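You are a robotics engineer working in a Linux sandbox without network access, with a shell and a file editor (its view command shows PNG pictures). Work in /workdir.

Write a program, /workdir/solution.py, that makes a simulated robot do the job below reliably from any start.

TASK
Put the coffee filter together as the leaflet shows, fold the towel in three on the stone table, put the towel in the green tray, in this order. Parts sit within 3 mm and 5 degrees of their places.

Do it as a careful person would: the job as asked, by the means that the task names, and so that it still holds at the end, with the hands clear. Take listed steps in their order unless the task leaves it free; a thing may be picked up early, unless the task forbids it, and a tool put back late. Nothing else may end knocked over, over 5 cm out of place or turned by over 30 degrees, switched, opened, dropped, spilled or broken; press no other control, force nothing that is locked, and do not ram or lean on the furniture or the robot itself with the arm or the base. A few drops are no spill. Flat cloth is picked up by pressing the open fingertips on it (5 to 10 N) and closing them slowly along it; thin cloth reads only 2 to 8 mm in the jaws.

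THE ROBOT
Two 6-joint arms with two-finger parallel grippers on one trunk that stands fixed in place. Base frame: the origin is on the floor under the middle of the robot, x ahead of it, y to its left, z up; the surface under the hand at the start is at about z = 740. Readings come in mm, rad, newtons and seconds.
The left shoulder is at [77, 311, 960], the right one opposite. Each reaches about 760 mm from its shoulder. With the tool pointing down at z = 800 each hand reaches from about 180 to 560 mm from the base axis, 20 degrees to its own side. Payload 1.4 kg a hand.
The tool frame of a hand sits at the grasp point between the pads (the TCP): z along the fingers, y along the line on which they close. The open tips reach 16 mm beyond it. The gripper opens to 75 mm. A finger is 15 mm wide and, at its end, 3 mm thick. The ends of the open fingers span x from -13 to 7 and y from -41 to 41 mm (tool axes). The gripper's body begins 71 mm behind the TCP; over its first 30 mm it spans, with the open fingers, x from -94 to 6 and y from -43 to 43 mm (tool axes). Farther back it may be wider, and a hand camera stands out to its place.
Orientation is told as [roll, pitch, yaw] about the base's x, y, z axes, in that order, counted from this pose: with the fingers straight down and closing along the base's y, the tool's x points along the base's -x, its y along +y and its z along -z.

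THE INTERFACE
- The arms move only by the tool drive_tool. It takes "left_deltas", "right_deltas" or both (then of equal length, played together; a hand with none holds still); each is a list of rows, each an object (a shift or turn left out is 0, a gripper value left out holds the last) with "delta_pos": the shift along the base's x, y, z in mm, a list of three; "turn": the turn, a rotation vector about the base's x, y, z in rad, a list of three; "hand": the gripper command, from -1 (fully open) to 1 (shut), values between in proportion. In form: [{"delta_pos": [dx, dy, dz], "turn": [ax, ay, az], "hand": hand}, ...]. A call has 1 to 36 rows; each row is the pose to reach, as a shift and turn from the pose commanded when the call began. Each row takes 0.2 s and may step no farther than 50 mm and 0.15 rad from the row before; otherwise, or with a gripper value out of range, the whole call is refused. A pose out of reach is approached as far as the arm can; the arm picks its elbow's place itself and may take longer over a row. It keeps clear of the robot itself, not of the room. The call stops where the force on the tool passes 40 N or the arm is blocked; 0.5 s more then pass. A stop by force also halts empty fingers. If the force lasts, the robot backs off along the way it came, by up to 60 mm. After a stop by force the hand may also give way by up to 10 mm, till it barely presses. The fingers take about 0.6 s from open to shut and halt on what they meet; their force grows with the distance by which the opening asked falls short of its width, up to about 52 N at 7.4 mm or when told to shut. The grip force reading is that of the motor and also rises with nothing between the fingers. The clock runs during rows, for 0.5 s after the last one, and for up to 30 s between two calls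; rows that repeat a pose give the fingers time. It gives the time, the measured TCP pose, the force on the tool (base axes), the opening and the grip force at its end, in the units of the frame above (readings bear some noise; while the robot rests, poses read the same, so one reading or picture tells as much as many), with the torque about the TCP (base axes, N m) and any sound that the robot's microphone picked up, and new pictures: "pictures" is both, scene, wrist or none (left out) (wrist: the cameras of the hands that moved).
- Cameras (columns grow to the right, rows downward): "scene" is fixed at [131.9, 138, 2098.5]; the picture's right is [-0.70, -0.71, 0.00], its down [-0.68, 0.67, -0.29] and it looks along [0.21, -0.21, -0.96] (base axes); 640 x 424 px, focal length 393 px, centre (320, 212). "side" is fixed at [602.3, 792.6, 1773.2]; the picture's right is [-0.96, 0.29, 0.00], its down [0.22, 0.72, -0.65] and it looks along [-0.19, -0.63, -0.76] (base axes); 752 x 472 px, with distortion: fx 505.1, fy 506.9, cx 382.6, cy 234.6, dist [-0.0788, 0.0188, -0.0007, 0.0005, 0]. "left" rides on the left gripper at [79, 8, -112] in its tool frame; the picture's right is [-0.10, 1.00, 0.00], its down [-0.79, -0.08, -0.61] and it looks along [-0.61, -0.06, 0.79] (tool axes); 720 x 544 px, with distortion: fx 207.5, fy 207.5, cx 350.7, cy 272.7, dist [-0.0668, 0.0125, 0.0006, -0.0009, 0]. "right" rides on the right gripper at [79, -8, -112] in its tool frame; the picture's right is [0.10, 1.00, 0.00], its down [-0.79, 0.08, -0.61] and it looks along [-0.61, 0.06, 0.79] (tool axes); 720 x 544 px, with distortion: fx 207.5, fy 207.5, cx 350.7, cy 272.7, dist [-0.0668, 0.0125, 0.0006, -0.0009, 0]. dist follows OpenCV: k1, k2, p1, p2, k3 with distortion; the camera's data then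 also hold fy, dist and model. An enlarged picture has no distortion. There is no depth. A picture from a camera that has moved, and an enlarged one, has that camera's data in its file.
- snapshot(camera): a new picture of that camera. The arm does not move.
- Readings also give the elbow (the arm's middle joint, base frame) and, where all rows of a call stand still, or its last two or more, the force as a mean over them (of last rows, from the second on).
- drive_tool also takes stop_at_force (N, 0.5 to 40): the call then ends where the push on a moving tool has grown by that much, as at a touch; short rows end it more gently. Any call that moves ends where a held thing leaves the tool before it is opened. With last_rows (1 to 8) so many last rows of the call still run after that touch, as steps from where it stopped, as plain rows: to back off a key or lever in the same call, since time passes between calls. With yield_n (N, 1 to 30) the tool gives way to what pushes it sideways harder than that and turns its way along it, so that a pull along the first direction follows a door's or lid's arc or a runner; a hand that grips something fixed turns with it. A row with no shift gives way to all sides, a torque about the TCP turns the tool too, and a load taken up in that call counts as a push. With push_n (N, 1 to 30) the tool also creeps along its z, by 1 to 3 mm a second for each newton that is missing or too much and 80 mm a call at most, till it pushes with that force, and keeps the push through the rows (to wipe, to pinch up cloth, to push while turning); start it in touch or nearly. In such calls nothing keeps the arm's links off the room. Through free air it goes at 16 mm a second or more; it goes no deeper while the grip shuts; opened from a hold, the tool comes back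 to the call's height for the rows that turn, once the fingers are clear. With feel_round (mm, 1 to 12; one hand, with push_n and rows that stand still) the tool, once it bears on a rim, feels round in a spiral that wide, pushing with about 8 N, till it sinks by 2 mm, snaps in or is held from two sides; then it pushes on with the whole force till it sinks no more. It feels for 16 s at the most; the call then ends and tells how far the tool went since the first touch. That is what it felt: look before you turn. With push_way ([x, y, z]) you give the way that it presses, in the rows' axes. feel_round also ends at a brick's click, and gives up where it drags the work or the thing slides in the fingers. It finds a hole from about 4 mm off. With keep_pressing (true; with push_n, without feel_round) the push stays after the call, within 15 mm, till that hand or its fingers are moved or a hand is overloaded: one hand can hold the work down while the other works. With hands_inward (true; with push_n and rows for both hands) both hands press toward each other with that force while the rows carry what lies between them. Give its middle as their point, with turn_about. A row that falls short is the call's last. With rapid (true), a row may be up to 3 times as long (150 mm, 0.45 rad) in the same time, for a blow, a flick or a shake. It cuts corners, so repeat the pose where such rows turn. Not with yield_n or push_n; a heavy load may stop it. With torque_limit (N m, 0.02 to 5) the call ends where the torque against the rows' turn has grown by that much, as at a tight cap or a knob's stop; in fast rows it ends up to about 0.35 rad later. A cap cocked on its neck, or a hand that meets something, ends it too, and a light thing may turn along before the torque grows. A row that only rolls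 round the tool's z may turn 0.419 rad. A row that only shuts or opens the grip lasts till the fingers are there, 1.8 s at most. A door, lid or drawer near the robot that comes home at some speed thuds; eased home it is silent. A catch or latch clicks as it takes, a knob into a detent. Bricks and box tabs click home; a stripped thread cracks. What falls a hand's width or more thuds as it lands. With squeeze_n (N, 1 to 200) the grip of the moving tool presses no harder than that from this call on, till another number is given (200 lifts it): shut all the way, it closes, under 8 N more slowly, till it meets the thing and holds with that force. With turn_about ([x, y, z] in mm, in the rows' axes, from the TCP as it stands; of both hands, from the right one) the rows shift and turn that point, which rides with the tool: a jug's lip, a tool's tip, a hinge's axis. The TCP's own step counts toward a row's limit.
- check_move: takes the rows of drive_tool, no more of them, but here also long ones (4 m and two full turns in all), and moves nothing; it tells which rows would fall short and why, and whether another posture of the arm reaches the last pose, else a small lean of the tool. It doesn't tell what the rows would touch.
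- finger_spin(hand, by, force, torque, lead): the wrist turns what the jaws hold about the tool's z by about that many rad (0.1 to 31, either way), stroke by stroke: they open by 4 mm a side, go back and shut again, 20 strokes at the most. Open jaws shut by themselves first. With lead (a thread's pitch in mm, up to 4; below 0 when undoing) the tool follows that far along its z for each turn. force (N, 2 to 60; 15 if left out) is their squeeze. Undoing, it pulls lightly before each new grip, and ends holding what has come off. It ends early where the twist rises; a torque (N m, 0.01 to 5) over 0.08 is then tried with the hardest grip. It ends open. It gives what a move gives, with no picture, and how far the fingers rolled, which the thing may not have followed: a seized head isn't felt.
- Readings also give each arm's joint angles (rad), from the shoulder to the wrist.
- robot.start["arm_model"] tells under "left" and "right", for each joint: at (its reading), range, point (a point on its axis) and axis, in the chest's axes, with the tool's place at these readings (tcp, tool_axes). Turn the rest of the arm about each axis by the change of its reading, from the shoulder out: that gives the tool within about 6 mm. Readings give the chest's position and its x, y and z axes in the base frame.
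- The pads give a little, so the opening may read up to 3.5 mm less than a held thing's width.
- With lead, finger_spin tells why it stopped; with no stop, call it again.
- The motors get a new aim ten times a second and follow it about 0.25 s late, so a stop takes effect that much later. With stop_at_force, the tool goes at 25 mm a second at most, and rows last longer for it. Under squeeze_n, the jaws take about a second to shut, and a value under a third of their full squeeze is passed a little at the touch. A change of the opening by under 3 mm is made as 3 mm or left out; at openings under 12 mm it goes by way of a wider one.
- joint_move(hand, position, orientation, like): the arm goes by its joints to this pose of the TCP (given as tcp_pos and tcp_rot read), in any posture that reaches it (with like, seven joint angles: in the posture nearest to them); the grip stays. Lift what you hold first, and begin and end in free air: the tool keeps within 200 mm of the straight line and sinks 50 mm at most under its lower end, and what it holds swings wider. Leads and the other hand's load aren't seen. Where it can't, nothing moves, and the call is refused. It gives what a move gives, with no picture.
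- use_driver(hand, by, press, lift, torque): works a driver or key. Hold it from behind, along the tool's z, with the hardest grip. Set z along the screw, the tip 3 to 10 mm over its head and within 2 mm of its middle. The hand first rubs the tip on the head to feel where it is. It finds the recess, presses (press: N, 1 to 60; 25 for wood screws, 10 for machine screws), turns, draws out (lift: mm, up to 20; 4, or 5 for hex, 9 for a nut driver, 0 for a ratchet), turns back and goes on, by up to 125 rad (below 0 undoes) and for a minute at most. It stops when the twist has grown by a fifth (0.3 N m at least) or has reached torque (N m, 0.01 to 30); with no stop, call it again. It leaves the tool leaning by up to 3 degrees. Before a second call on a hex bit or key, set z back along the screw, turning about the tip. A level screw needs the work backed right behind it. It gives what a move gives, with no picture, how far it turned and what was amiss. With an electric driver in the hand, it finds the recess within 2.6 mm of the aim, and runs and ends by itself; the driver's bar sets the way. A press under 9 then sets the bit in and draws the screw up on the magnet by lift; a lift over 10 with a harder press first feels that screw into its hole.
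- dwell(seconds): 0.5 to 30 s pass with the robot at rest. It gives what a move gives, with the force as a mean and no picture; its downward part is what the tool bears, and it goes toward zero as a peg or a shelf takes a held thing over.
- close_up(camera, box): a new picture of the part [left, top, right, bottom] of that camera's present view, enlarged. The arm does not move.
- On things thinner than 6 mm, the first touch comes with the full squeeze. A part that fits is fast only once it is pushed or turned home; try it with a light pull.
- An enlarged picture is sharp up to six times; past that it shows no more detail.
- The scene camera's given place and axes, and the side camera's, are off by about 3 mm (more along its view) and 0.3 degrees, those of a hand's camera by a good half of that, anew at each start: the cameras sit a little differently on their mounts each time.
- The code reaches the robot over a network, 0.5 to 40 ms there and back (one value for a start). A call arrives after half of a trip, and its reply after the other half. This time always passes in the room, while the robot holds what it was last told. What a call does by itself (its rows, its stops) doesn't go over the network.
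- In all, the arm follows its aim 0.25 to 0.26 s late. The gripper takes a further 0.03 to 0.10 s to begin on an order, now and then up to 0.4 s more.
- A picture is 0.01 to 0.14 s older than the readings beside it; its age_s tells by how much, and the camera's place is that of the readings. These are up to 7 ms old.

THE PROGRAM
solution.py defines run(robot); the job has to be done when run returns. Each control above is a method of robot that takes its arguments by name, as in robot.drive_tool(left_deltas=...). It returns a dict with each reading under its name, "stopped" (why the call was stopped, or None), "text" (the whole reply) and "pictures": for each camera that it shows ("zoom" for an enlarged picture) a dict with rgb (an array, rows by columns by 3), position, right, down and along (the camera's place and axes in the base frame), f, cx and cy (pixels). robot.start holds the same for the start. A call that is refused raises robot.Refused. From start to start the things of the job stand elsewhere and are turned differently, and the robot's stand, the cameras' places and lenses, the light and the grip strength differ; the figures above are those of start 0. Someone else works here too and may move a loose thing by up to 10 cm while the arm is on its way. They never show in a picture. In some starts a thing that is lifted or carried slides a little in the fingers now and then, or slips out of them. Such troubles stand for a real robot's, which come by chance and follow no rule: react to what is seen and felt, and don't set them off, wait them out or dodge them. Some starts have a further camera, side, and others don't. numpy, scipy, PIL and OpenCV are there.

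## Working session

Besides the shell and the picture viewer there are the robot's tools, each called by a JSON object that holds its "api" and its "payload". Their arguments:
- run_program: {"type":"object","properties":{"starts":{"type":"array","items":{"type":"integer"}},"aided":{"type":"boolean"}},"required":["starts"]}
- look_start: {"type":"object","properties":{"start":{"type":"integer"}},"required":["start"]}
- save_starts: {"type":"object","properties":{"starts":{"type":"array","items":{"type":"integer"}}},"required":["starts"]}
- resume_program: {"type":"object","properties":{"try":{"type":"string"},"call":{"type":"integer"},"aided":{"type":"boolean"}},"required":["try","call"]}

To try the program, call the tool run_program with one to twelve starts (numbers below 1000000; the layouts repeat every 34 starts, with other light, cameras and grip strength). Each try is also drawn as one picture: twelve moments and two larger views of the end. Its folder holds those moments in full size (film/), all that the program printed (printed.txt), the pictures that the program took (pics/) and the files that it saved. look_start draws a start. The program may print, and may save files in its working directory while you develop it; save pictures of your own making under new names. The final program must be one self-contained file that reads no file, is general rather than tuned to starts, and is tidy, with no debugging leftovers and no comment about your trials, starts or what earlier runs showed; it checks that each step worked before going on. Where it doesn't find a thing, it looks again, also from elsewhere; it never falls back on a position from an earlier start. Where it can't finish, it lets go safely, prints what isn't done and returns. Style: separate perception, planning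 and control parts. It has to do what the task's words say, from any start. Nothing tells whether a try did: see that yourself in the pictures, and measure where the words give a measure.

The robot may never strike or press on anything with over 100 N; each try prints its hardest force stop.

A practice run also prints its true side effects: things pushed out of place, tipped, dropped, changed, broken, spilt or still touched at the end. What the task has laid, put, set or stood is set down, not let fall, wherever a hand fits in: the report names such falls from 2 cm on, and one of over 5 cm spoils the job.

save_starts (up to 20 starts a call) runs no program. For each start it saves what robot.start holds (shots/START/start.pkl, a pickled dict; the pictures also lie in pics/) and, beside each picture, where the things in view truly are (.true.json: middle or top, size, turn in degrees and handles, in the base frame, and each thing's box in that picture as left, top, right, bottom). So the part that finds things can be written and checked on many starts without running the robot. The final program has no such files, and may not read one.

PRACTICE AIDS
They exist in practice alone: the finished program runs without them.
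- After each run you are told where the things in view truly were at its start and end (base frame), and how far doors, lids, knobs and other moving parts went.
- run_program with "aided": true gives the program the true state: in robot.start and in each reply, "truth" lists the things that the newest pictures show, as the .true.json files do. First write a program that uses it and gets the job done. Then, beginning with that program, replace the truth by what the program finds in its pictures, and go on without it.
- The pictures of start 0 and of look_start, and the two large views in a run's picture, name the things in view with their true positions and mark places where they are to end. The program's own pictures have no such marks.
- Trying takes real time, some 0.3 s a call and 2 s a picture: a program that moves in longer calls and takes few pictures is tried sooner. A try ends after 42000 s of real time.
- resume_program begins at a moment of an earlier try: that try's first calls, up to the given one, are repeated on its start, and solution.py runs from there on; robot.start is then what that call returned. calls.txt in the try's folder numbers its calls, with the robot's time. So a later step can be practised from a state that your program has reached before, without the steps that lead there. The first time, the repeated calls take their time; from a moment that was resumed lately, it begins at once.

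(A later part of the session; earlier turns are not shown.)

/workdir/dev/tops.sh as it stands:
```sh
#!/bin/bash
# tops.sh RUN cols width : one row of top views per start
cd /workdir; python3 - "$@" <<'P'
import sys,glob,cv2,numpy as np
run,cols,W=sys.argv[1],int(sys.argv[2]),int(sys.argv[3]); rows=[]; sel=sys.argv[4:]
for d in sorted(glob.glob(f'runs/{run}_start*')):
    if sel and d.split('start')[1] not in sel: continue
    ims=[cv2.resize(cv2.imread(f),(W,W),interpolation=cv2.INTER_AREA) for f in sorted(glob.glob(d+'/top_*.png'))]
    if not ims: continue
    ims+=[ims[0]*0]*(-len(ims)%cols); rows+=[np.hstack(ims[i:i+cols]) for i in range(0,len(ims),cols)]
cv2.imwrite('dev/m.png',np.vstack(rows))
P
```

{"api": "run_program", "payload": {"starts": [0,1,2,3,4,7,10,12,18,22], "aided": true}}

```text
start 0: the program ran to its end; ended at 171 s after 95 calls; force stops 0; side effects: checked towel is still touched; picture: runs/017_start0/film.png
truly, at the start (base frame, mm): plain filter cup middle [513.0, 236.0, 777.0], turned -84.0 degrees; pierced filter chamber middle [397.0, 287.0, 779.0], turned 83.0 degrees; filter plunger middle [232.0, 169.0, 773.0], turned 129.0 degrees; filter lid middle [407.0, 206.0, 761.0], turned 90.0 degrees; towel middle [470.0, -72.0, 768.0], its own corners [[510.0, -87.0, 741.0], [473.0, -181.0, 741.0], [502.0, -144.0, 776.0], [420.0, -24.0, 743.0]], 16% lying open; stone table top [545.0, -100.0, 740.0], turned -90.0 degrees; towel tray top [346.0, -455.0, 744.0], turned -83.0 degrees; coffee filter board middle [372.0, 206.0, 744.0], turned -90.0 degrees; green tray middle [346.0, -455.0, 751.0], turned -83.0 degrees
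truly, at the end (base frame, mm): plain filter cup middle [513.0, 236.0, 777.0], turned -84.0 degrees; pierced filter chamber middle [397.0, 287.0, 779.0], turned 83.0 degrees; filter plunger middle [232.0, 169.0, 773.0], turned 129.0 degrees; filter lid middle [407.0, 206.0, 761.0], turned 90.0 degrees; towel middle [284.0, 15.0, 826.0], its own corners [[360.0, -58.0, 742.0], [219.0, 30.0, 741.0], [266.0, 55.0, 978.0], [236.0, 7.0, 784.0]], 18% lying open; stone table top [545.0, -100.0, 740.0], turned -90.0 degrees; towel tray top [346.0, -455.0, 744.0], turned -83.0 degrees; coffee filter board middle [372.0, 206.0, 744.0], turned -90.0 degrees; green tray middle [346.0, -455.0, 751.0], turned -83.0 degrees

start 1: the program ran to its end; ended at 166 s after 97 calls; force stops 0; side effects: checked towel is still touched; picture: runs/017_start1/film.png
truly, at the start (base frame, mm): plain filter cup middle [474.0, 285.0, 777.0], turned 165.0 degrees; pierced filter chamber middle [317.0, 235.0, 782.0], turned 90.0 degrees; filter plunger middle [238.0, 181.0, 773.0], turned -36.0 degrees; filter lid middle [428.0, 164.0, 760.0], turned -167.0 degrees; towel middle [431.0, -143.0, 763.0], its own corners [[503.0, -146.0, 741.0], [474.0, -235.0, 741.0], [437.0, -254.0, 765.0], [358.0, -108.0, 741.0]], 23% lying open; stone table top [545.0, -100.0, 740.0], turned -90.0 degrees; towel tray top [370.0, -391.0, 744.0], turned -110.0 degrees; green tray middle [370.0, -391.0, 751.0], turned -110.0 degrees; coffee filter board middle [352.0, 235.0, 744.0], turned -90.0 degrees
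truly, at the end (base frame, mm): plain filter cup middle [474.0, 285.0, 777.0], turned 165.0 degrees; pierced filter chamber middle [317.0, 235.0, 782.0], turned 90.0 degrees; filter plunger middle [238.0, 181.0, 773.0], turned -36.0 degrees; filter lid middle [428.0, 164.0, 760.0], turned -167.0 degrees; towel middle [323.0, 33.0, 817.0], its own corners [[295.0, 89.0, 954.0], [235.0, 129.0, 806.0], [437.0, 28.0, 746.0], [371.0, -51.0, 741.0]], 18% lying open; stone table top [545.0, -100.0, 740.0], turned -90.0 degrees; towel tray top [370.0, -391.0, 744.0], turned -110.0 degrees; coffee filter board middle [352.0, 235.0, 744.0], turned -90.0 degrees; green tray middle [370.0, -391.0, 751.0], turned -110.0 degrees

start 2: the program ran to its end; ended at 120 s after 76 calls; force stops 0; side effects: checked towel is still touched; picture: runs/017_start2/film.png
truly, at the start (base frame, mm): plain filter cup middle [568.0, 279.0, 775.0], turned -71.0 degrees; pierced filter chamber middle [372.0, 250.0, 782.0], turned 91.0 degrees; filter plunger middle [272.0, 287.0, 773.0], turned 126.0 degrees; filter lid middle [468.0, 203.0, 761.0], turned 41.0 degrees; towel middle [516.0, -14.0, 763.0], its own corners [[558.0, -32.0, 741.0], [512.0, -127.0, 741.0], [546.0, -94.0, 769.0], [583.0, 88.0, 741.0]], 22% lying open; stone table top [595.0, -50.0, 740.0], turned -90.0 degrees; towel tray top [387.0, -386.0, 744.0], turned -93.0 degrees; coffee filter board middle [407.0, 251.0, 744.0], turned -89.0 degrees; green tray middle [387.0, -386.0, 751.0], turned -93.0 degrees
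truly, at the end (base frame, mm): plain filter cup middle [568.0, 279.0, 775.0], turned -71.0 degrees; pierced filter chamber middle [372.0, 250.0, 782.0], turned 91.0 degrees; filter plunger middle [272.0, 287.0, 773.0], turned 126.0 degrees; filter lid middle [468.0, 203.0, 761.0], turned 41.0 degrees; towel middle [335.0, 120.0, 829.0], its own corners [[311.0, 108.0, 981.0], [369.0, 158.0, 802.0], [419.0, 70.0, 741.0], [327.0, 125.0, 741.0]], 14% lying open; stone table top [595.0, -50.0, 740.0], turned -90.0 degrees; towel tray top [387.0, -386.0, 744.0], turned -93.0 degrees; coffee filter board middle [407.0, 251.0, 744.0], turned -89.0 degrees; green tray middle [387.0, -386.0, 751.0], turned -93.0 degrees

start 3: the program ran to its end; ended at 169 s after 97 calls; force stops 0; side effects: none; picture: runs/017_start3/film.png
truly, at the start (base frame, mm): plain filter cup middle [529.0, 259.0, 777.0], turned 46.0 degrees; pierced filter chamber middle [270.0, 186.0, 778.0], turned 159.0 degrees; filter plunger middle [275.0, 320.0, 773.0], turned -148.0 degrees; filter lid middle [423.0, 205.0, 761.0], turned -79.0 degrees; towel middle [511.0, -59.0, 766.0], its own corners [[550.0, -69.0, 741.0], [499.0, -154.0, 741.0], [540.0, -127.0, 770.0], [462.0, 35.0, 741.0]], 17% lying open; stone table top [595.0, -50.0, 740.0], turned -90.0 degrees; towel tray top [417.0, -341.0, 744.0], turned -88.0 degrees; coffee filter board middle [402.0, 267.0, 744.0], turned -93.0 degrees; green tray middle [417.0, -341.0, 751.0], turned -88.0 degrees
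truly, at the end (base frame, mm): plain filter cup middle [529.0, 259.0, 777.0], turned 46.0 degrees; pierced filter chamber middle [270.0, 186.0, 778.0], turned 159.0 degrees; filter plunger middle [275.0, 320.0, 773.0], turned -148.0 degrees; filter lid middle [423.0, 205.0, 761.0], turned -79.0 degrees; towel middle [287.0, 75.0, 755.0], its own corners [[347.0, -32.0, 741.0], [371.0, 32.0, 742.0], [222.0, 61.0, 755.0], [354.0, -1.0, 743.0]], 27% lying open; stone table top [595.0, -50.0, 740.0], turned -90.0 degrees; towel tray top [417.0, -341.0, 744.0], turned -88.0 degrees; green tray middle [417.0, -341.0, 751.0], turned -88.0 degrees; coffee filter board middle [402.0, 267.0, 744.0], turned -93.0 degrees

start 4: the program ran to its end; ended at 113 s after 67 calls; force stops 0; side effects: checked towel is still touched; picture: runs/017_start4/film.png
truly, at the start (base frame, mm): plain filter cup middle [577.0, 276.0, 777.0], turned -28.0 degrees; pierced filter chamber middle [318.0, 240.0, 782.0], turned -114.0 degrees; filter plunger middle [294.0, 323.0, 773.0], turned -167.0 degrees; filter lid middle [466.0, 300.0, 761.0], turned 93.0 degrees; towel middle [499.0, -58.0, 761.0], its own corners [[565.0, -69.0, 741.0], [538.0, -157.0, 741.0], [508.0, -147.0, 765.0], [416.0, 2.0, 741.0]], 23% lying open; stone table top [595.0, -50.0, 740.0], turned -90.0 degrees; towel tray top [393.0, -372.0, 744.0], turned -97.0 degrees; coffee filter board middle [431.0, 298.0, 744.0], turned -87.0 degrees; green tray middle [393.0, -372.0, 751.0], turned -97.0 degrees
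truly, at the end (base frame, mm): plain filter cup middle [577.0, 276.0, 777.0], turned -28.0 degrees; pierced filter chamber middle [318.0, 240.0, 782.0], turned -114.0 degrees; filter plunger middle [294.0, 323.0, 773.0], turned -167.0 degrees; filter lid middle [466.0, 300.0, 761.0], turned 93.0 degrees; towel middle [361.0, 60.0, 757.0], its own corners [[351.0, 75.0, 742.0], [416.0, 80.0, 741.0], [308.0, 87.0, 741.0], [355.0, 53.0, 780.0]], 19% lying open; stone table top [595.0, -50.0, 740.0], turned -90.0 degrees; towel tray top [393.0, -372.0, 744.0], turned -97.0 degrees; coffee filter board middle [431.0, 298.0, 744.0], turned -87.0 degrees; green tray middle [393.0, -372.0, 751.0], turned -97.0 degrees

start 7: the program ran to its end; ended at 222 s after 121 calls; force stops 0; side effects: checked towel is still touched; picture: runs/017_start7/film.png
truly, at the start (base frame, mm): plain filter cup middle [532.0, 343.0, 777.0], turned 176.0 degrees; pierced filter chamber middle [377.0, 298.0, 779.0], turned 85.0 degrees; filter plunger middle [290.0, 422.0, 773.0], turned -11.0 degrees; filter lid middle [479.0, 430.0, 761.0], turned 159.0 degrees; towel middle [408.0, 105.0, 769.0], its own corners [[452.0, 114.0, 741.0], [429.0, 12.0, 741.0], [441.0, 10.0, 760.0], [335.0, 156.0, 749.0]], 16% lying open; stone table top [595.0, 50.0, 740.0], turned -90.0 degrees; towel tray top [413.0, -200.0, 744.0], turned -87.0 degrees; coffee filter board middle [406.0, 384.0, 744.0], turned -83.0 degrees; green tray middle [413.0, -200.0, 751.0], turned -87.0 degrees
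truly, at the end (base frame, mm): plain filter cup middle [532.0, 343.0, 777.0], turned 176.0 degrees; pierced filter chamber middle [377.0, 298.0, 779.0], turned 85.0 degrees; filter plunger middle [290.0, 422.0, 773.0], turned -11.0 degrees; filter lid middle [479.0, 430.0, 761.0], turned 159.0 degrees; towel middle [324.0, 146.0, 817.0], its own corners [[398.0, 103.0, 742.0], [347.0, 90.0, 741.0], [324.0, 193.0, 823.0], [333.0, 175.0, 972.0]], 21% lying open; stone table top [595.0, 50.0, 740.0], turned -90.0 degrees; towel tray top [413.0, -200.0, 744.0], turned -87.0 degrees; coffee filter board middle [406.0, 384.0, 744.0], turned -83.0 degrees; green tray middle [413.0, -200.0, 751.0], turned -87.0 degrees

start 10: the program ran to its end; ended at 231 s after 128 calls; force stops 0; side effects: none; picture: runs/017_start10/film.png
truly, at the start (base frame, mm): plain filter cup middle [511.0, 220.0, 777.0], turned -24.0 degrees; pierced filter chamber middle [294.0, 216.0, 782.0], turned -155.0 degrees; filter plunger middle [509.0, 129.0, 771.0], turned 77.0 degrees; filter lid middle [414.0, 207.0, 761.0], turned 88.0 degrees; towel middle [448.0, -122.0, 766.0], its own corners [[490.0, -137.0, 741.0], [479.0, -233.0, 741.0], [466.0, -190.0, 757.0], [443.0, 1.0, 741.0]], 18% lying open; stone table top [545.0, -100.0, 740.0], turned -90.0 degrees; towel tray top [386.0, -439.0, 744.0], turned -104.0 degrees; coffee filter board middle [379.0, 208.0, 744.0], turned -92.0 degrees; green tray middle [386.0, -439.0, 751.0], turned -104.0 degrees
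truly, at the end (base frame, mm): plain filter cup middle [511.0, 220.0, 777.0], turned -24.0 degrees; pierced filter chamber middle [294.0, 216.0, 782.0], turned -155.0 degrees; filter plunger middle [509.0, 129.0, 771.0], turned 77.0 degrees; filter lid middle [414.0, 207.0, 761.0], turned 88.0 degrees; towel middle [289.0, -137.0, 760.0], its own corners [[384.0, -155.0, 743.0], [329.0, -212.0, 741.0], [258.0, -191.0, 798.0], [355.0, -113.0, 743.0]], 17% lying open; stone table top [545.0, -100.0, 740.0], turned -90.0 degrees; towel tray top [386.0, -439.0, 744.0], turned -104.0 degrees; coffee filter board middle [379.0, 208.0, 744.0], turned -92.0 degrees; green tray middle [386.0, -439.0, 751.0], turned -104.0 degrees

start 12: the program ran to its end; ended at 146 s after 85 calls; force stops 0; side effects: checked towel is still touched; picture: runs/017_start12/film.png
truly, at the start (base frame, mm): plain filter cup middle [502.0, 264.0, 777.0], turned 50.0 degrees; pierced filter chamber middle [341.0, 327.0, 782.0], turned 78.0 degrees; filter plunger middle [239.0, 368.0, 773.0], turned 149.0 degrees; filter lid middle [492.0, 373.0, 758.0], turned -17.0 degrees; towel middle [447.0, -10.0, 764.0], its own corners [[492.0, -22.0, 741.0], [464.0, -126.0, 741.0], [477.0, -89.0, 764.0], [478.0, 102.0, 741.0]], 21% lying open; stone table top [545.0, 0.0, 740.0], turned -90.0 degrees; towel tray top [337.0, -246.0, 744.0], turned -89.0 degrees; green tray middle [337.0, -246.0, 751.0], turned -89.0 degrees; coffee filter board middle [375.0, 320.0, 744.0], turned -102.0 degrees
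truly, at the end (base frame, mm): plain filter cup middle [502.0, 264.0, 777.0], turned 50.0 degrees; pierced filter chamber middle [341.0, 327.0, 782.0], turned 78.0 degrees; filter plunger middle [239.0, 368.0, 773.0], turned 149.0 degrees; filter lid middle [492.0, 373.0, 758.0], turned -17.0 degrees; towel middle [316.0, 132.0, 837.0], its own corners [[254.0, 177.0, 891.0], [336.0, 185.0, 873.0], [366.0, 139.0, 741.0], [352.0, 46.0, 766.0]], 13% lying open; stone table top [545.0, 0.0, 740.0], turned -90.0 degrees; towel tray top [337.0, -246.0, 744.0], turned -89.0 degrees; coffee filter board middle [375.0, 320.0, 744.0], turned -102.0 degrees; green tray middle [337.0, -246.0, 751.0], turned -89.0 degrees

start 18: the program ran to its end; ended at 161 s after 89 calls; force stops 0; side effects: checked towel is still touched; picture: runs/017_start18/film.png
truly, at the start (base frame, mm): plain filter cup middle [522.0, 301.0, 777.0], turned 0.0 degrees; pierced filter chamber middle [450.0, 219.0, 778.0], turned 78.0 degrees; filter plunger middle [273.0, 354.0, 773.0], turned -101.0 degrees; filter lid middle [354.0, 268.0, 761.0], turned 75.0 degrees; towel middle [335.0, 17.0, 764.0], its own corners [[394.0, 20.0, 741.0], [385.0, -72.0, 741.0], [361.0, -94.0, 742.0], [269.0, 21.0, 757.0]], 18% lying open; stone table top [545.0, 0.0, 740.0], turned -90.0 degrees; towel tray top [370.0, -239.0, 744.0], turned -105.0 degrees; coffee filter board middle [385.0, 307.0, 744.0], turned -94.0 degrees; green tray middle [370.0, -239.0, 751.0], turned -105.0 degrees
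truly, at the end (base frame, mm): plain filter cup middle [522.0, 301.0, 777.0], turned 0.0 degrees; pierced filter chamber middle [450.0, 219.0, 778.0], turned 78.0 degrees; filter plunger middle [273.0, 354.0, 773.0], turned -101.0 degrees; filter lid middle [354.0, 268.0, 761.0], turned 75.0 degrees; towel middle [323.0, 131.0, 861.0], its own corners [[332.0, 156.0, 820.0], [269.0, 150.0, 983.0], [252.0, 160.0, 741.0], [402.0, 76.0, 741.0]], 17% lying open; stone table top [545.0, 0.0, 740.0], turned -90.0 degrees; towel tray top [370.0, -239.0, 744.0], turned -105.0 degrees; coffee filter board middle [385.0, 307.0, 744.0], turned -94.0 degrees; green tray middle [370.0, -239.0, 751.0], turned -105.0 degrees; coffee filter leaflet middle [828.0, 235.0, 873.0], turned -94.0 degrees

start 22: the program ran to its end; ended at 195 s after 104 calls; force stops 0; side effects: none; picture: runs/017_start22/film.png
truly, at the start (base frame, mm): plain filter cup middle [549.0, 227.0, 777.0], turned -105.0 degrees; pierced filter chamber middle [441.0, 234.0, 782.0], turned 107.0 degrees; filter plunger middle [300.0, 336.0, 771.0], turned 175.0 degrees; filter lid middle [278.0, 183.0, 758.0], turned -88.0 degrees; towel middle [459.0, -85.0, 767.0], its own corners [[502.0, -104.0, 741.0], [451.0, -160.0, 741.0], [502.0, -169.0, 756.0], [407.0, -60.0, 799.0]], 15% lying open; stone table top [595.0, -50.0, 740.0], turned -90.0 degrees; towel tray top [420.0, -320.0, 744.0], turned -72.0 degrees; coffee filter board middle [430.0, 260.0, 744.0], turned -90.0 degrees; green tray middle [420.0, -320.0, 751.0], turned -72.0 degrees
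truly, at the end (base frame, mm): plain filter cup middle [549.0, 227.0, 777.0], turned -105.0 degrees; pierced filter chamber middle [441.0, 234.0, 782.0], turned 107.0 degrees; filter plunger middle [300.0, 336.0, 771.0], turned 175.0 degrees; filter lid middle [278.0, 183.0, 758.0], turned -88.0 degrees; towel middle [315.0, 87.0, 755.0], its own corners [[384.0, -6.0, 747.0], [242.0, 81.0, 741.0], [362.0, 55.0, 741.0], [328.0, -1.0, 762.0]], 23% lying open; stone table top [595.0, -50.0, 740.0], turned -90.0 degrees; towel tray top [420.0, -320.0, 744.0], turned -72.0 degrees; green tray middle [420.0, -320.0, 751.0], turned -72.0 degrees; coffee filter board middle [430.0, 260.0, 744.0], turned -90.0 degrees
```

```bash
cd /workdir && dev/tops.sh 017 9 215 && for s in 0 1 2 3 4 7 10 12 18 22; do echo "== $s"; grep -h -E "^PINCH|^TAUT|Failure:|Error" runs/017_start$s/log.txt | cut -c1-110; grep -E "^  File" runs/017_start$s/log.txt | sed 's/.* in //' | tr '\n' ' '; done
```

```text
== 0
PINCH left tip b45 w48 op 16.4 tilt 0.12 err [-1.  -5.1  5.9]
PINCH left tip b45 w48 op 12.2 tilt 0.14 err [ 2.8 11.9  4.5]
PINCH left tip b36 w48 op 3.4 tilt 0.14 err [  2.2 -10.7   4.1]
PINCH left tip b39 w48 op 3.1 tilt 0.11 err [1.5 1.6 5.4]
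PINCH right tip b43 w48 op 2.3 tilt 0.12 err [0.8 4.6 2.5]
<run_path>.Failure: there is no clear way for the hands
run run take_hem gather carry == 1
PINCH left tip b40 w48 op 3.2 tilt 0.14 err [ 2.3 -9.8  1.7]
PINCH left tip b55 w48 op 48.1 tilt 0.10 err [-1.7 -0.6 74.8]
PINCH left tip b55 w48 op 48.1 tilt 0.10 err [-6.5 -0.9 81.1]
PINCH left tip b46 w48 op 13.3 tilt 0.11 err [-3.   7.2  8.8]
PINCH left tip b44 w48 op 12.7 tilt 0.11 err [-2.3 -2.6  2.6]
PINCH right tip b43 w48 op 13.3 tilt 0.13 err [ 0.2  5.8 -1.7]
<run_path>.Failure: there is no clear way for the hands
run run take_hem gather carry == 2
PINCH left tip b38 w48 op 12.7 tilt 0.34 err [ 6.8 -3.9 -2.9]
PINCH left flat b40 w42 op 2.8 tilt 0.13 err [ 0.1 -6.9 -1.1]
PINCH right tip b35 w62 op 4.3 tilt 0.08 err [-1.   0.3 -2.4]
<run_path>.Failure: there is no clear way for the hands
run run take_hem gather carry == 3
PINCH left tip b43 w48 op 11.6 tilt 0.16 err [  3.8 -12.5   1.1]
PINCH left tip b49 w48 op 10.3 tilt 0.12 err [ 0.8 -9.5  0.5]
PINCH left tip b44 w48 op 2.9 tilt 0.10 err [-0.  -2.4  2.7]
PINCH left tip b43 w48 op 5.5 tilt 0.12 err [0.7 2.3 3.2]
== 4
PINCH left tip b30 w62 op 9.7 tilt 0.11 err [ 0.5 -2.5 -2.1]
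PINCH left tip b35 w62 op 8.8 tilt 0.09 err [-4.4  9.4  2.4]
<run_path>.Failure: there is no clear way for the hands
run run take_hem take_tail carry == 7
PINCH left tip b25 w62 op 3.0 tilt 0.11 err [ 1.7 -2.7 -0.8]
PINCH left tip b50 w48 op 13.2 tilt 0.10 err [-1.7  1.8  3.9]
PINCH right tip b50 w48 op 2.2 tilt 0.13 err [3.2 4.5 1.8]
TAUT 281 True {'left': (3, 14, 13.8), 'right': (1, 67, 2.2)}
PINCH left tip b40 w48 op 5.4 tilt 0.13 err [ 3.1 -3.3  4.2]
PINCH left tip b41 w48 op 2.7 tilt 0.14 err [1.6 9.7 6.4]
PINCH right tip b44 w48 op 2.7 tilt 0.22 err [3.2 8.5 5.8]
<run_path>.Failure: there is no clear way for the hands
run run take_hem gather carry == 10
PINCH right flat b40 w42 op 2.9 tilt 0.11 err [ 1.7  4.4 -2.7]
PINCH left tip b33 w62 op 3.6 tilt 0.10 err [-0.6  0.3  3.2]
PINCH left flat b40 w42 op 15.1 tilt 0.13 err [-1.  11.2  0.8]
PINCH left tip b39 w48 op 4.4 tilt 0.14 err [0.5 5.5 4.1]
PINCH right tip b43 w48 op 3.4 tilt 0.12 err [-2.3  5.5 -0.6]
TAUT 314 True {'left': (1, 25, 4.4), 'right': (3, 61, 3.1)}
== 12
PINCH left tip b32 w62 op 2.0 tilt 0.09 err [-0.3  3.2 -2.6]
PINCH right tip b57 w48 op 5.1 tilt 0.14 err [3.5 6.9 2.1]
TAUT 490 False {'left': (3, 397, 0.4), 'right': (1, 61, 3.5)}
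PINCH left flat b40 w42 op 14.0 tilt 0.20 err [-9.4  3.6  2.2]
PINCH right tip b39 w48 op 10.1 tilt 0.12 err [-2.8  6.5  1.1]
<run_path>.Failure: there is no clear way for the hands
run run take_hem gather carry == 18
PINCH left tip b32 w62 op 12.7 tilt 0.09 err [-4.1 -7.5  0.2]
PINCH left tip b33 w62 op 3.0 tilt 0.08 err [-4.1  7.5  0.2]
PINCH left tip b33 w62 op 4.3 tilt 0.10 err [-0.   3.8  0.2]
PINCH right tip b37 w48 op 2.4 tilt 0.18 err [3.1 5.  3.8]
<run_path>.Failure: there is no clear way for the hands
run run take_hem gather carry == 22
PINCH left tip b32 w62 op 12.4 tilt 0.09 err [-2.7 -5.8 -1.1]
PINCH left tip b39 w48 op 2.8 tilt 0.14 err [ 2.9 10.6  2.7]
PINCH left tip b26 w62 op 10.4 tilt 0.10 err [ 3.3  2.2 -1.4]
PINCH left tip b30 w62 op 3.0 tilt 0.11 err [ 2.2 -0.6 -0.7]
```

View /workdir/dev/m.png

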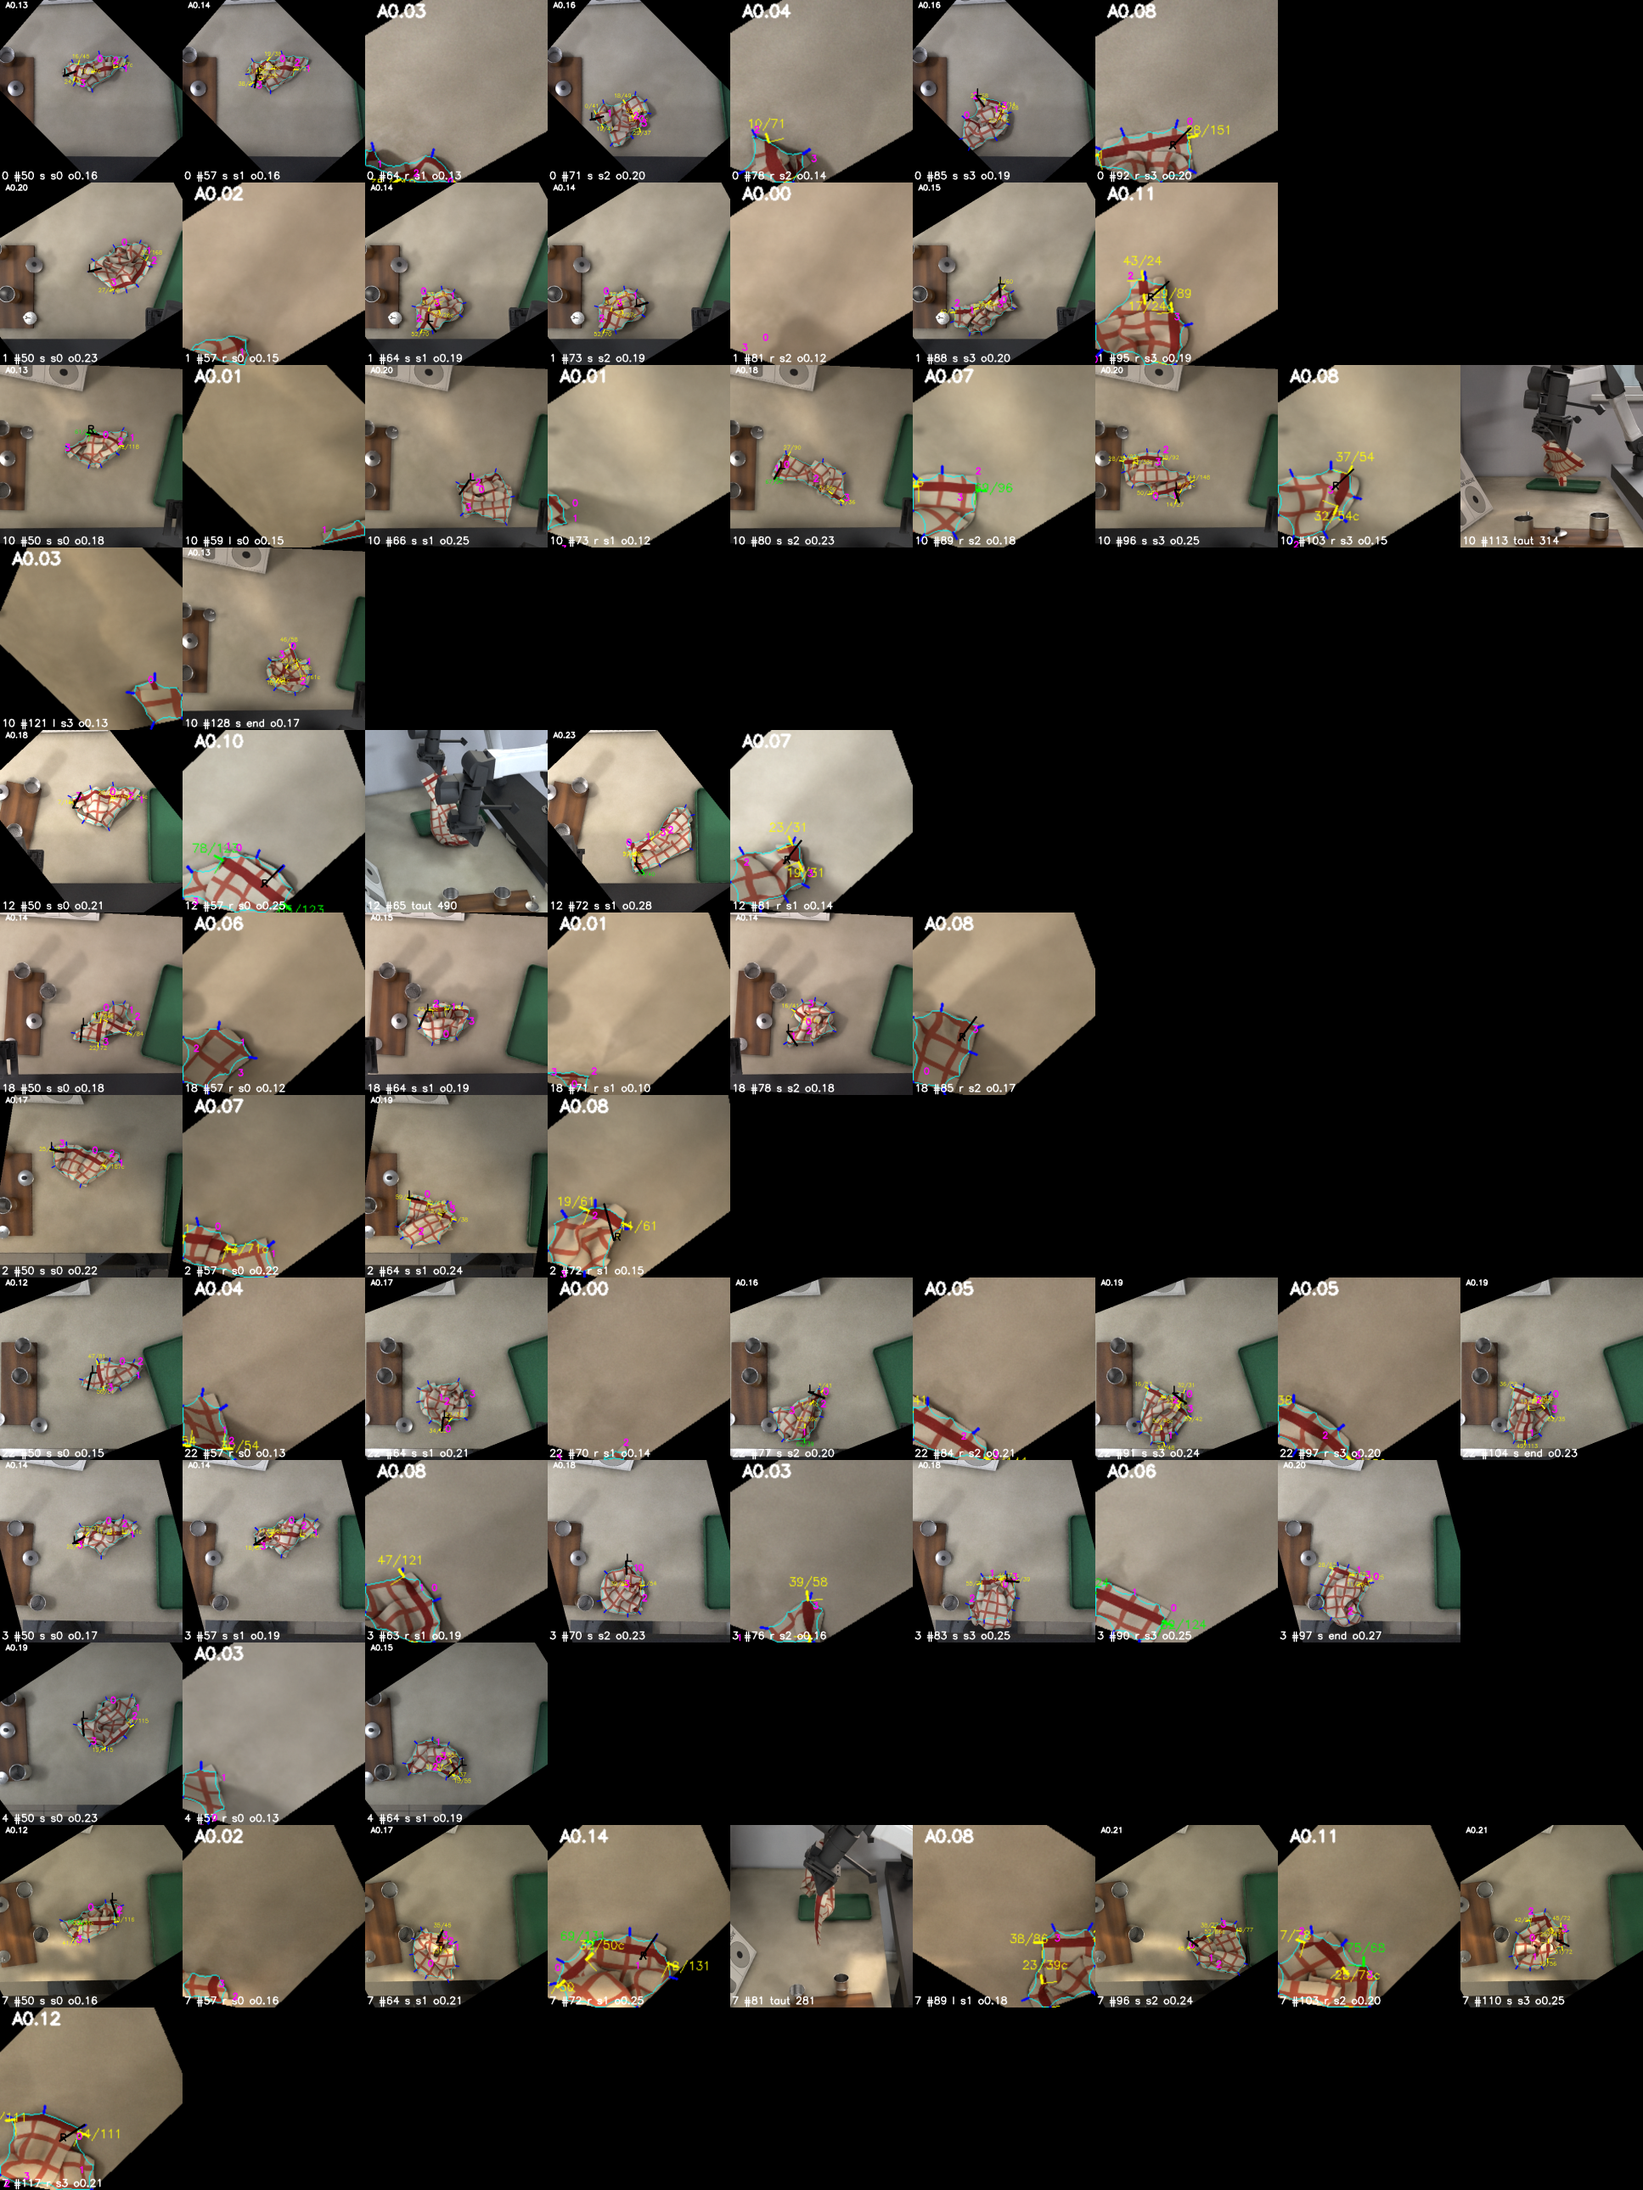

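```bash
cd /workdir; wc -l src/*.py dev/*.py
```

```text
    23 src/a_head.py
   264 src/b_geometry.py
   162 src/d_room.py
   148 src/e_towel.py
   106 src/f_plan.py
   161 src/fb_plan_towel.py
   255 src/g_control.py
    78 src/h_job.py
    61 src/k_cloth.py
   143 src/m_towel_job.py
    21 dev/S.py
    62 dev/cal0.py
    30 dev/cal1.py
    16 dev/cal2.py
    37 dev/cal3.py
    20 dev/calv.py
    14 dev/calw.py
    16 dev/calx.py
    15 dev/cl0.py
    13 dev/cl1.py
    23 dev/common.py
    20 dev/e1.py
    20 dev/e10.py
    16 dev/e11.py
    21 dev/e2.py
    29 dev/e3.py
    18 dev/e4.py
    14 dev/e5.py
    25 dev/e6.py
    43 dev/e7.py
    16 dev/e8.py
    17 dev/e9.py
    37 dev/harness.py
    52 dev/lib0.py
   118 dev/lib1.py
    40 dev/lib1b.py
    18 dev/mont.py
    14 dev/off.py
     9 dev/t1.py
    27 dev/t2.py
    10 dev/t3.py
     9 dev/t4.py
     7 dev/t5.py
     9 dev/t6.py
    40 dev/tw.py
    10 dev/v1.py
    11 dev/v2.py
    10 dev/vis.py
     6 dev/z_wrap.py
  2334 total
```

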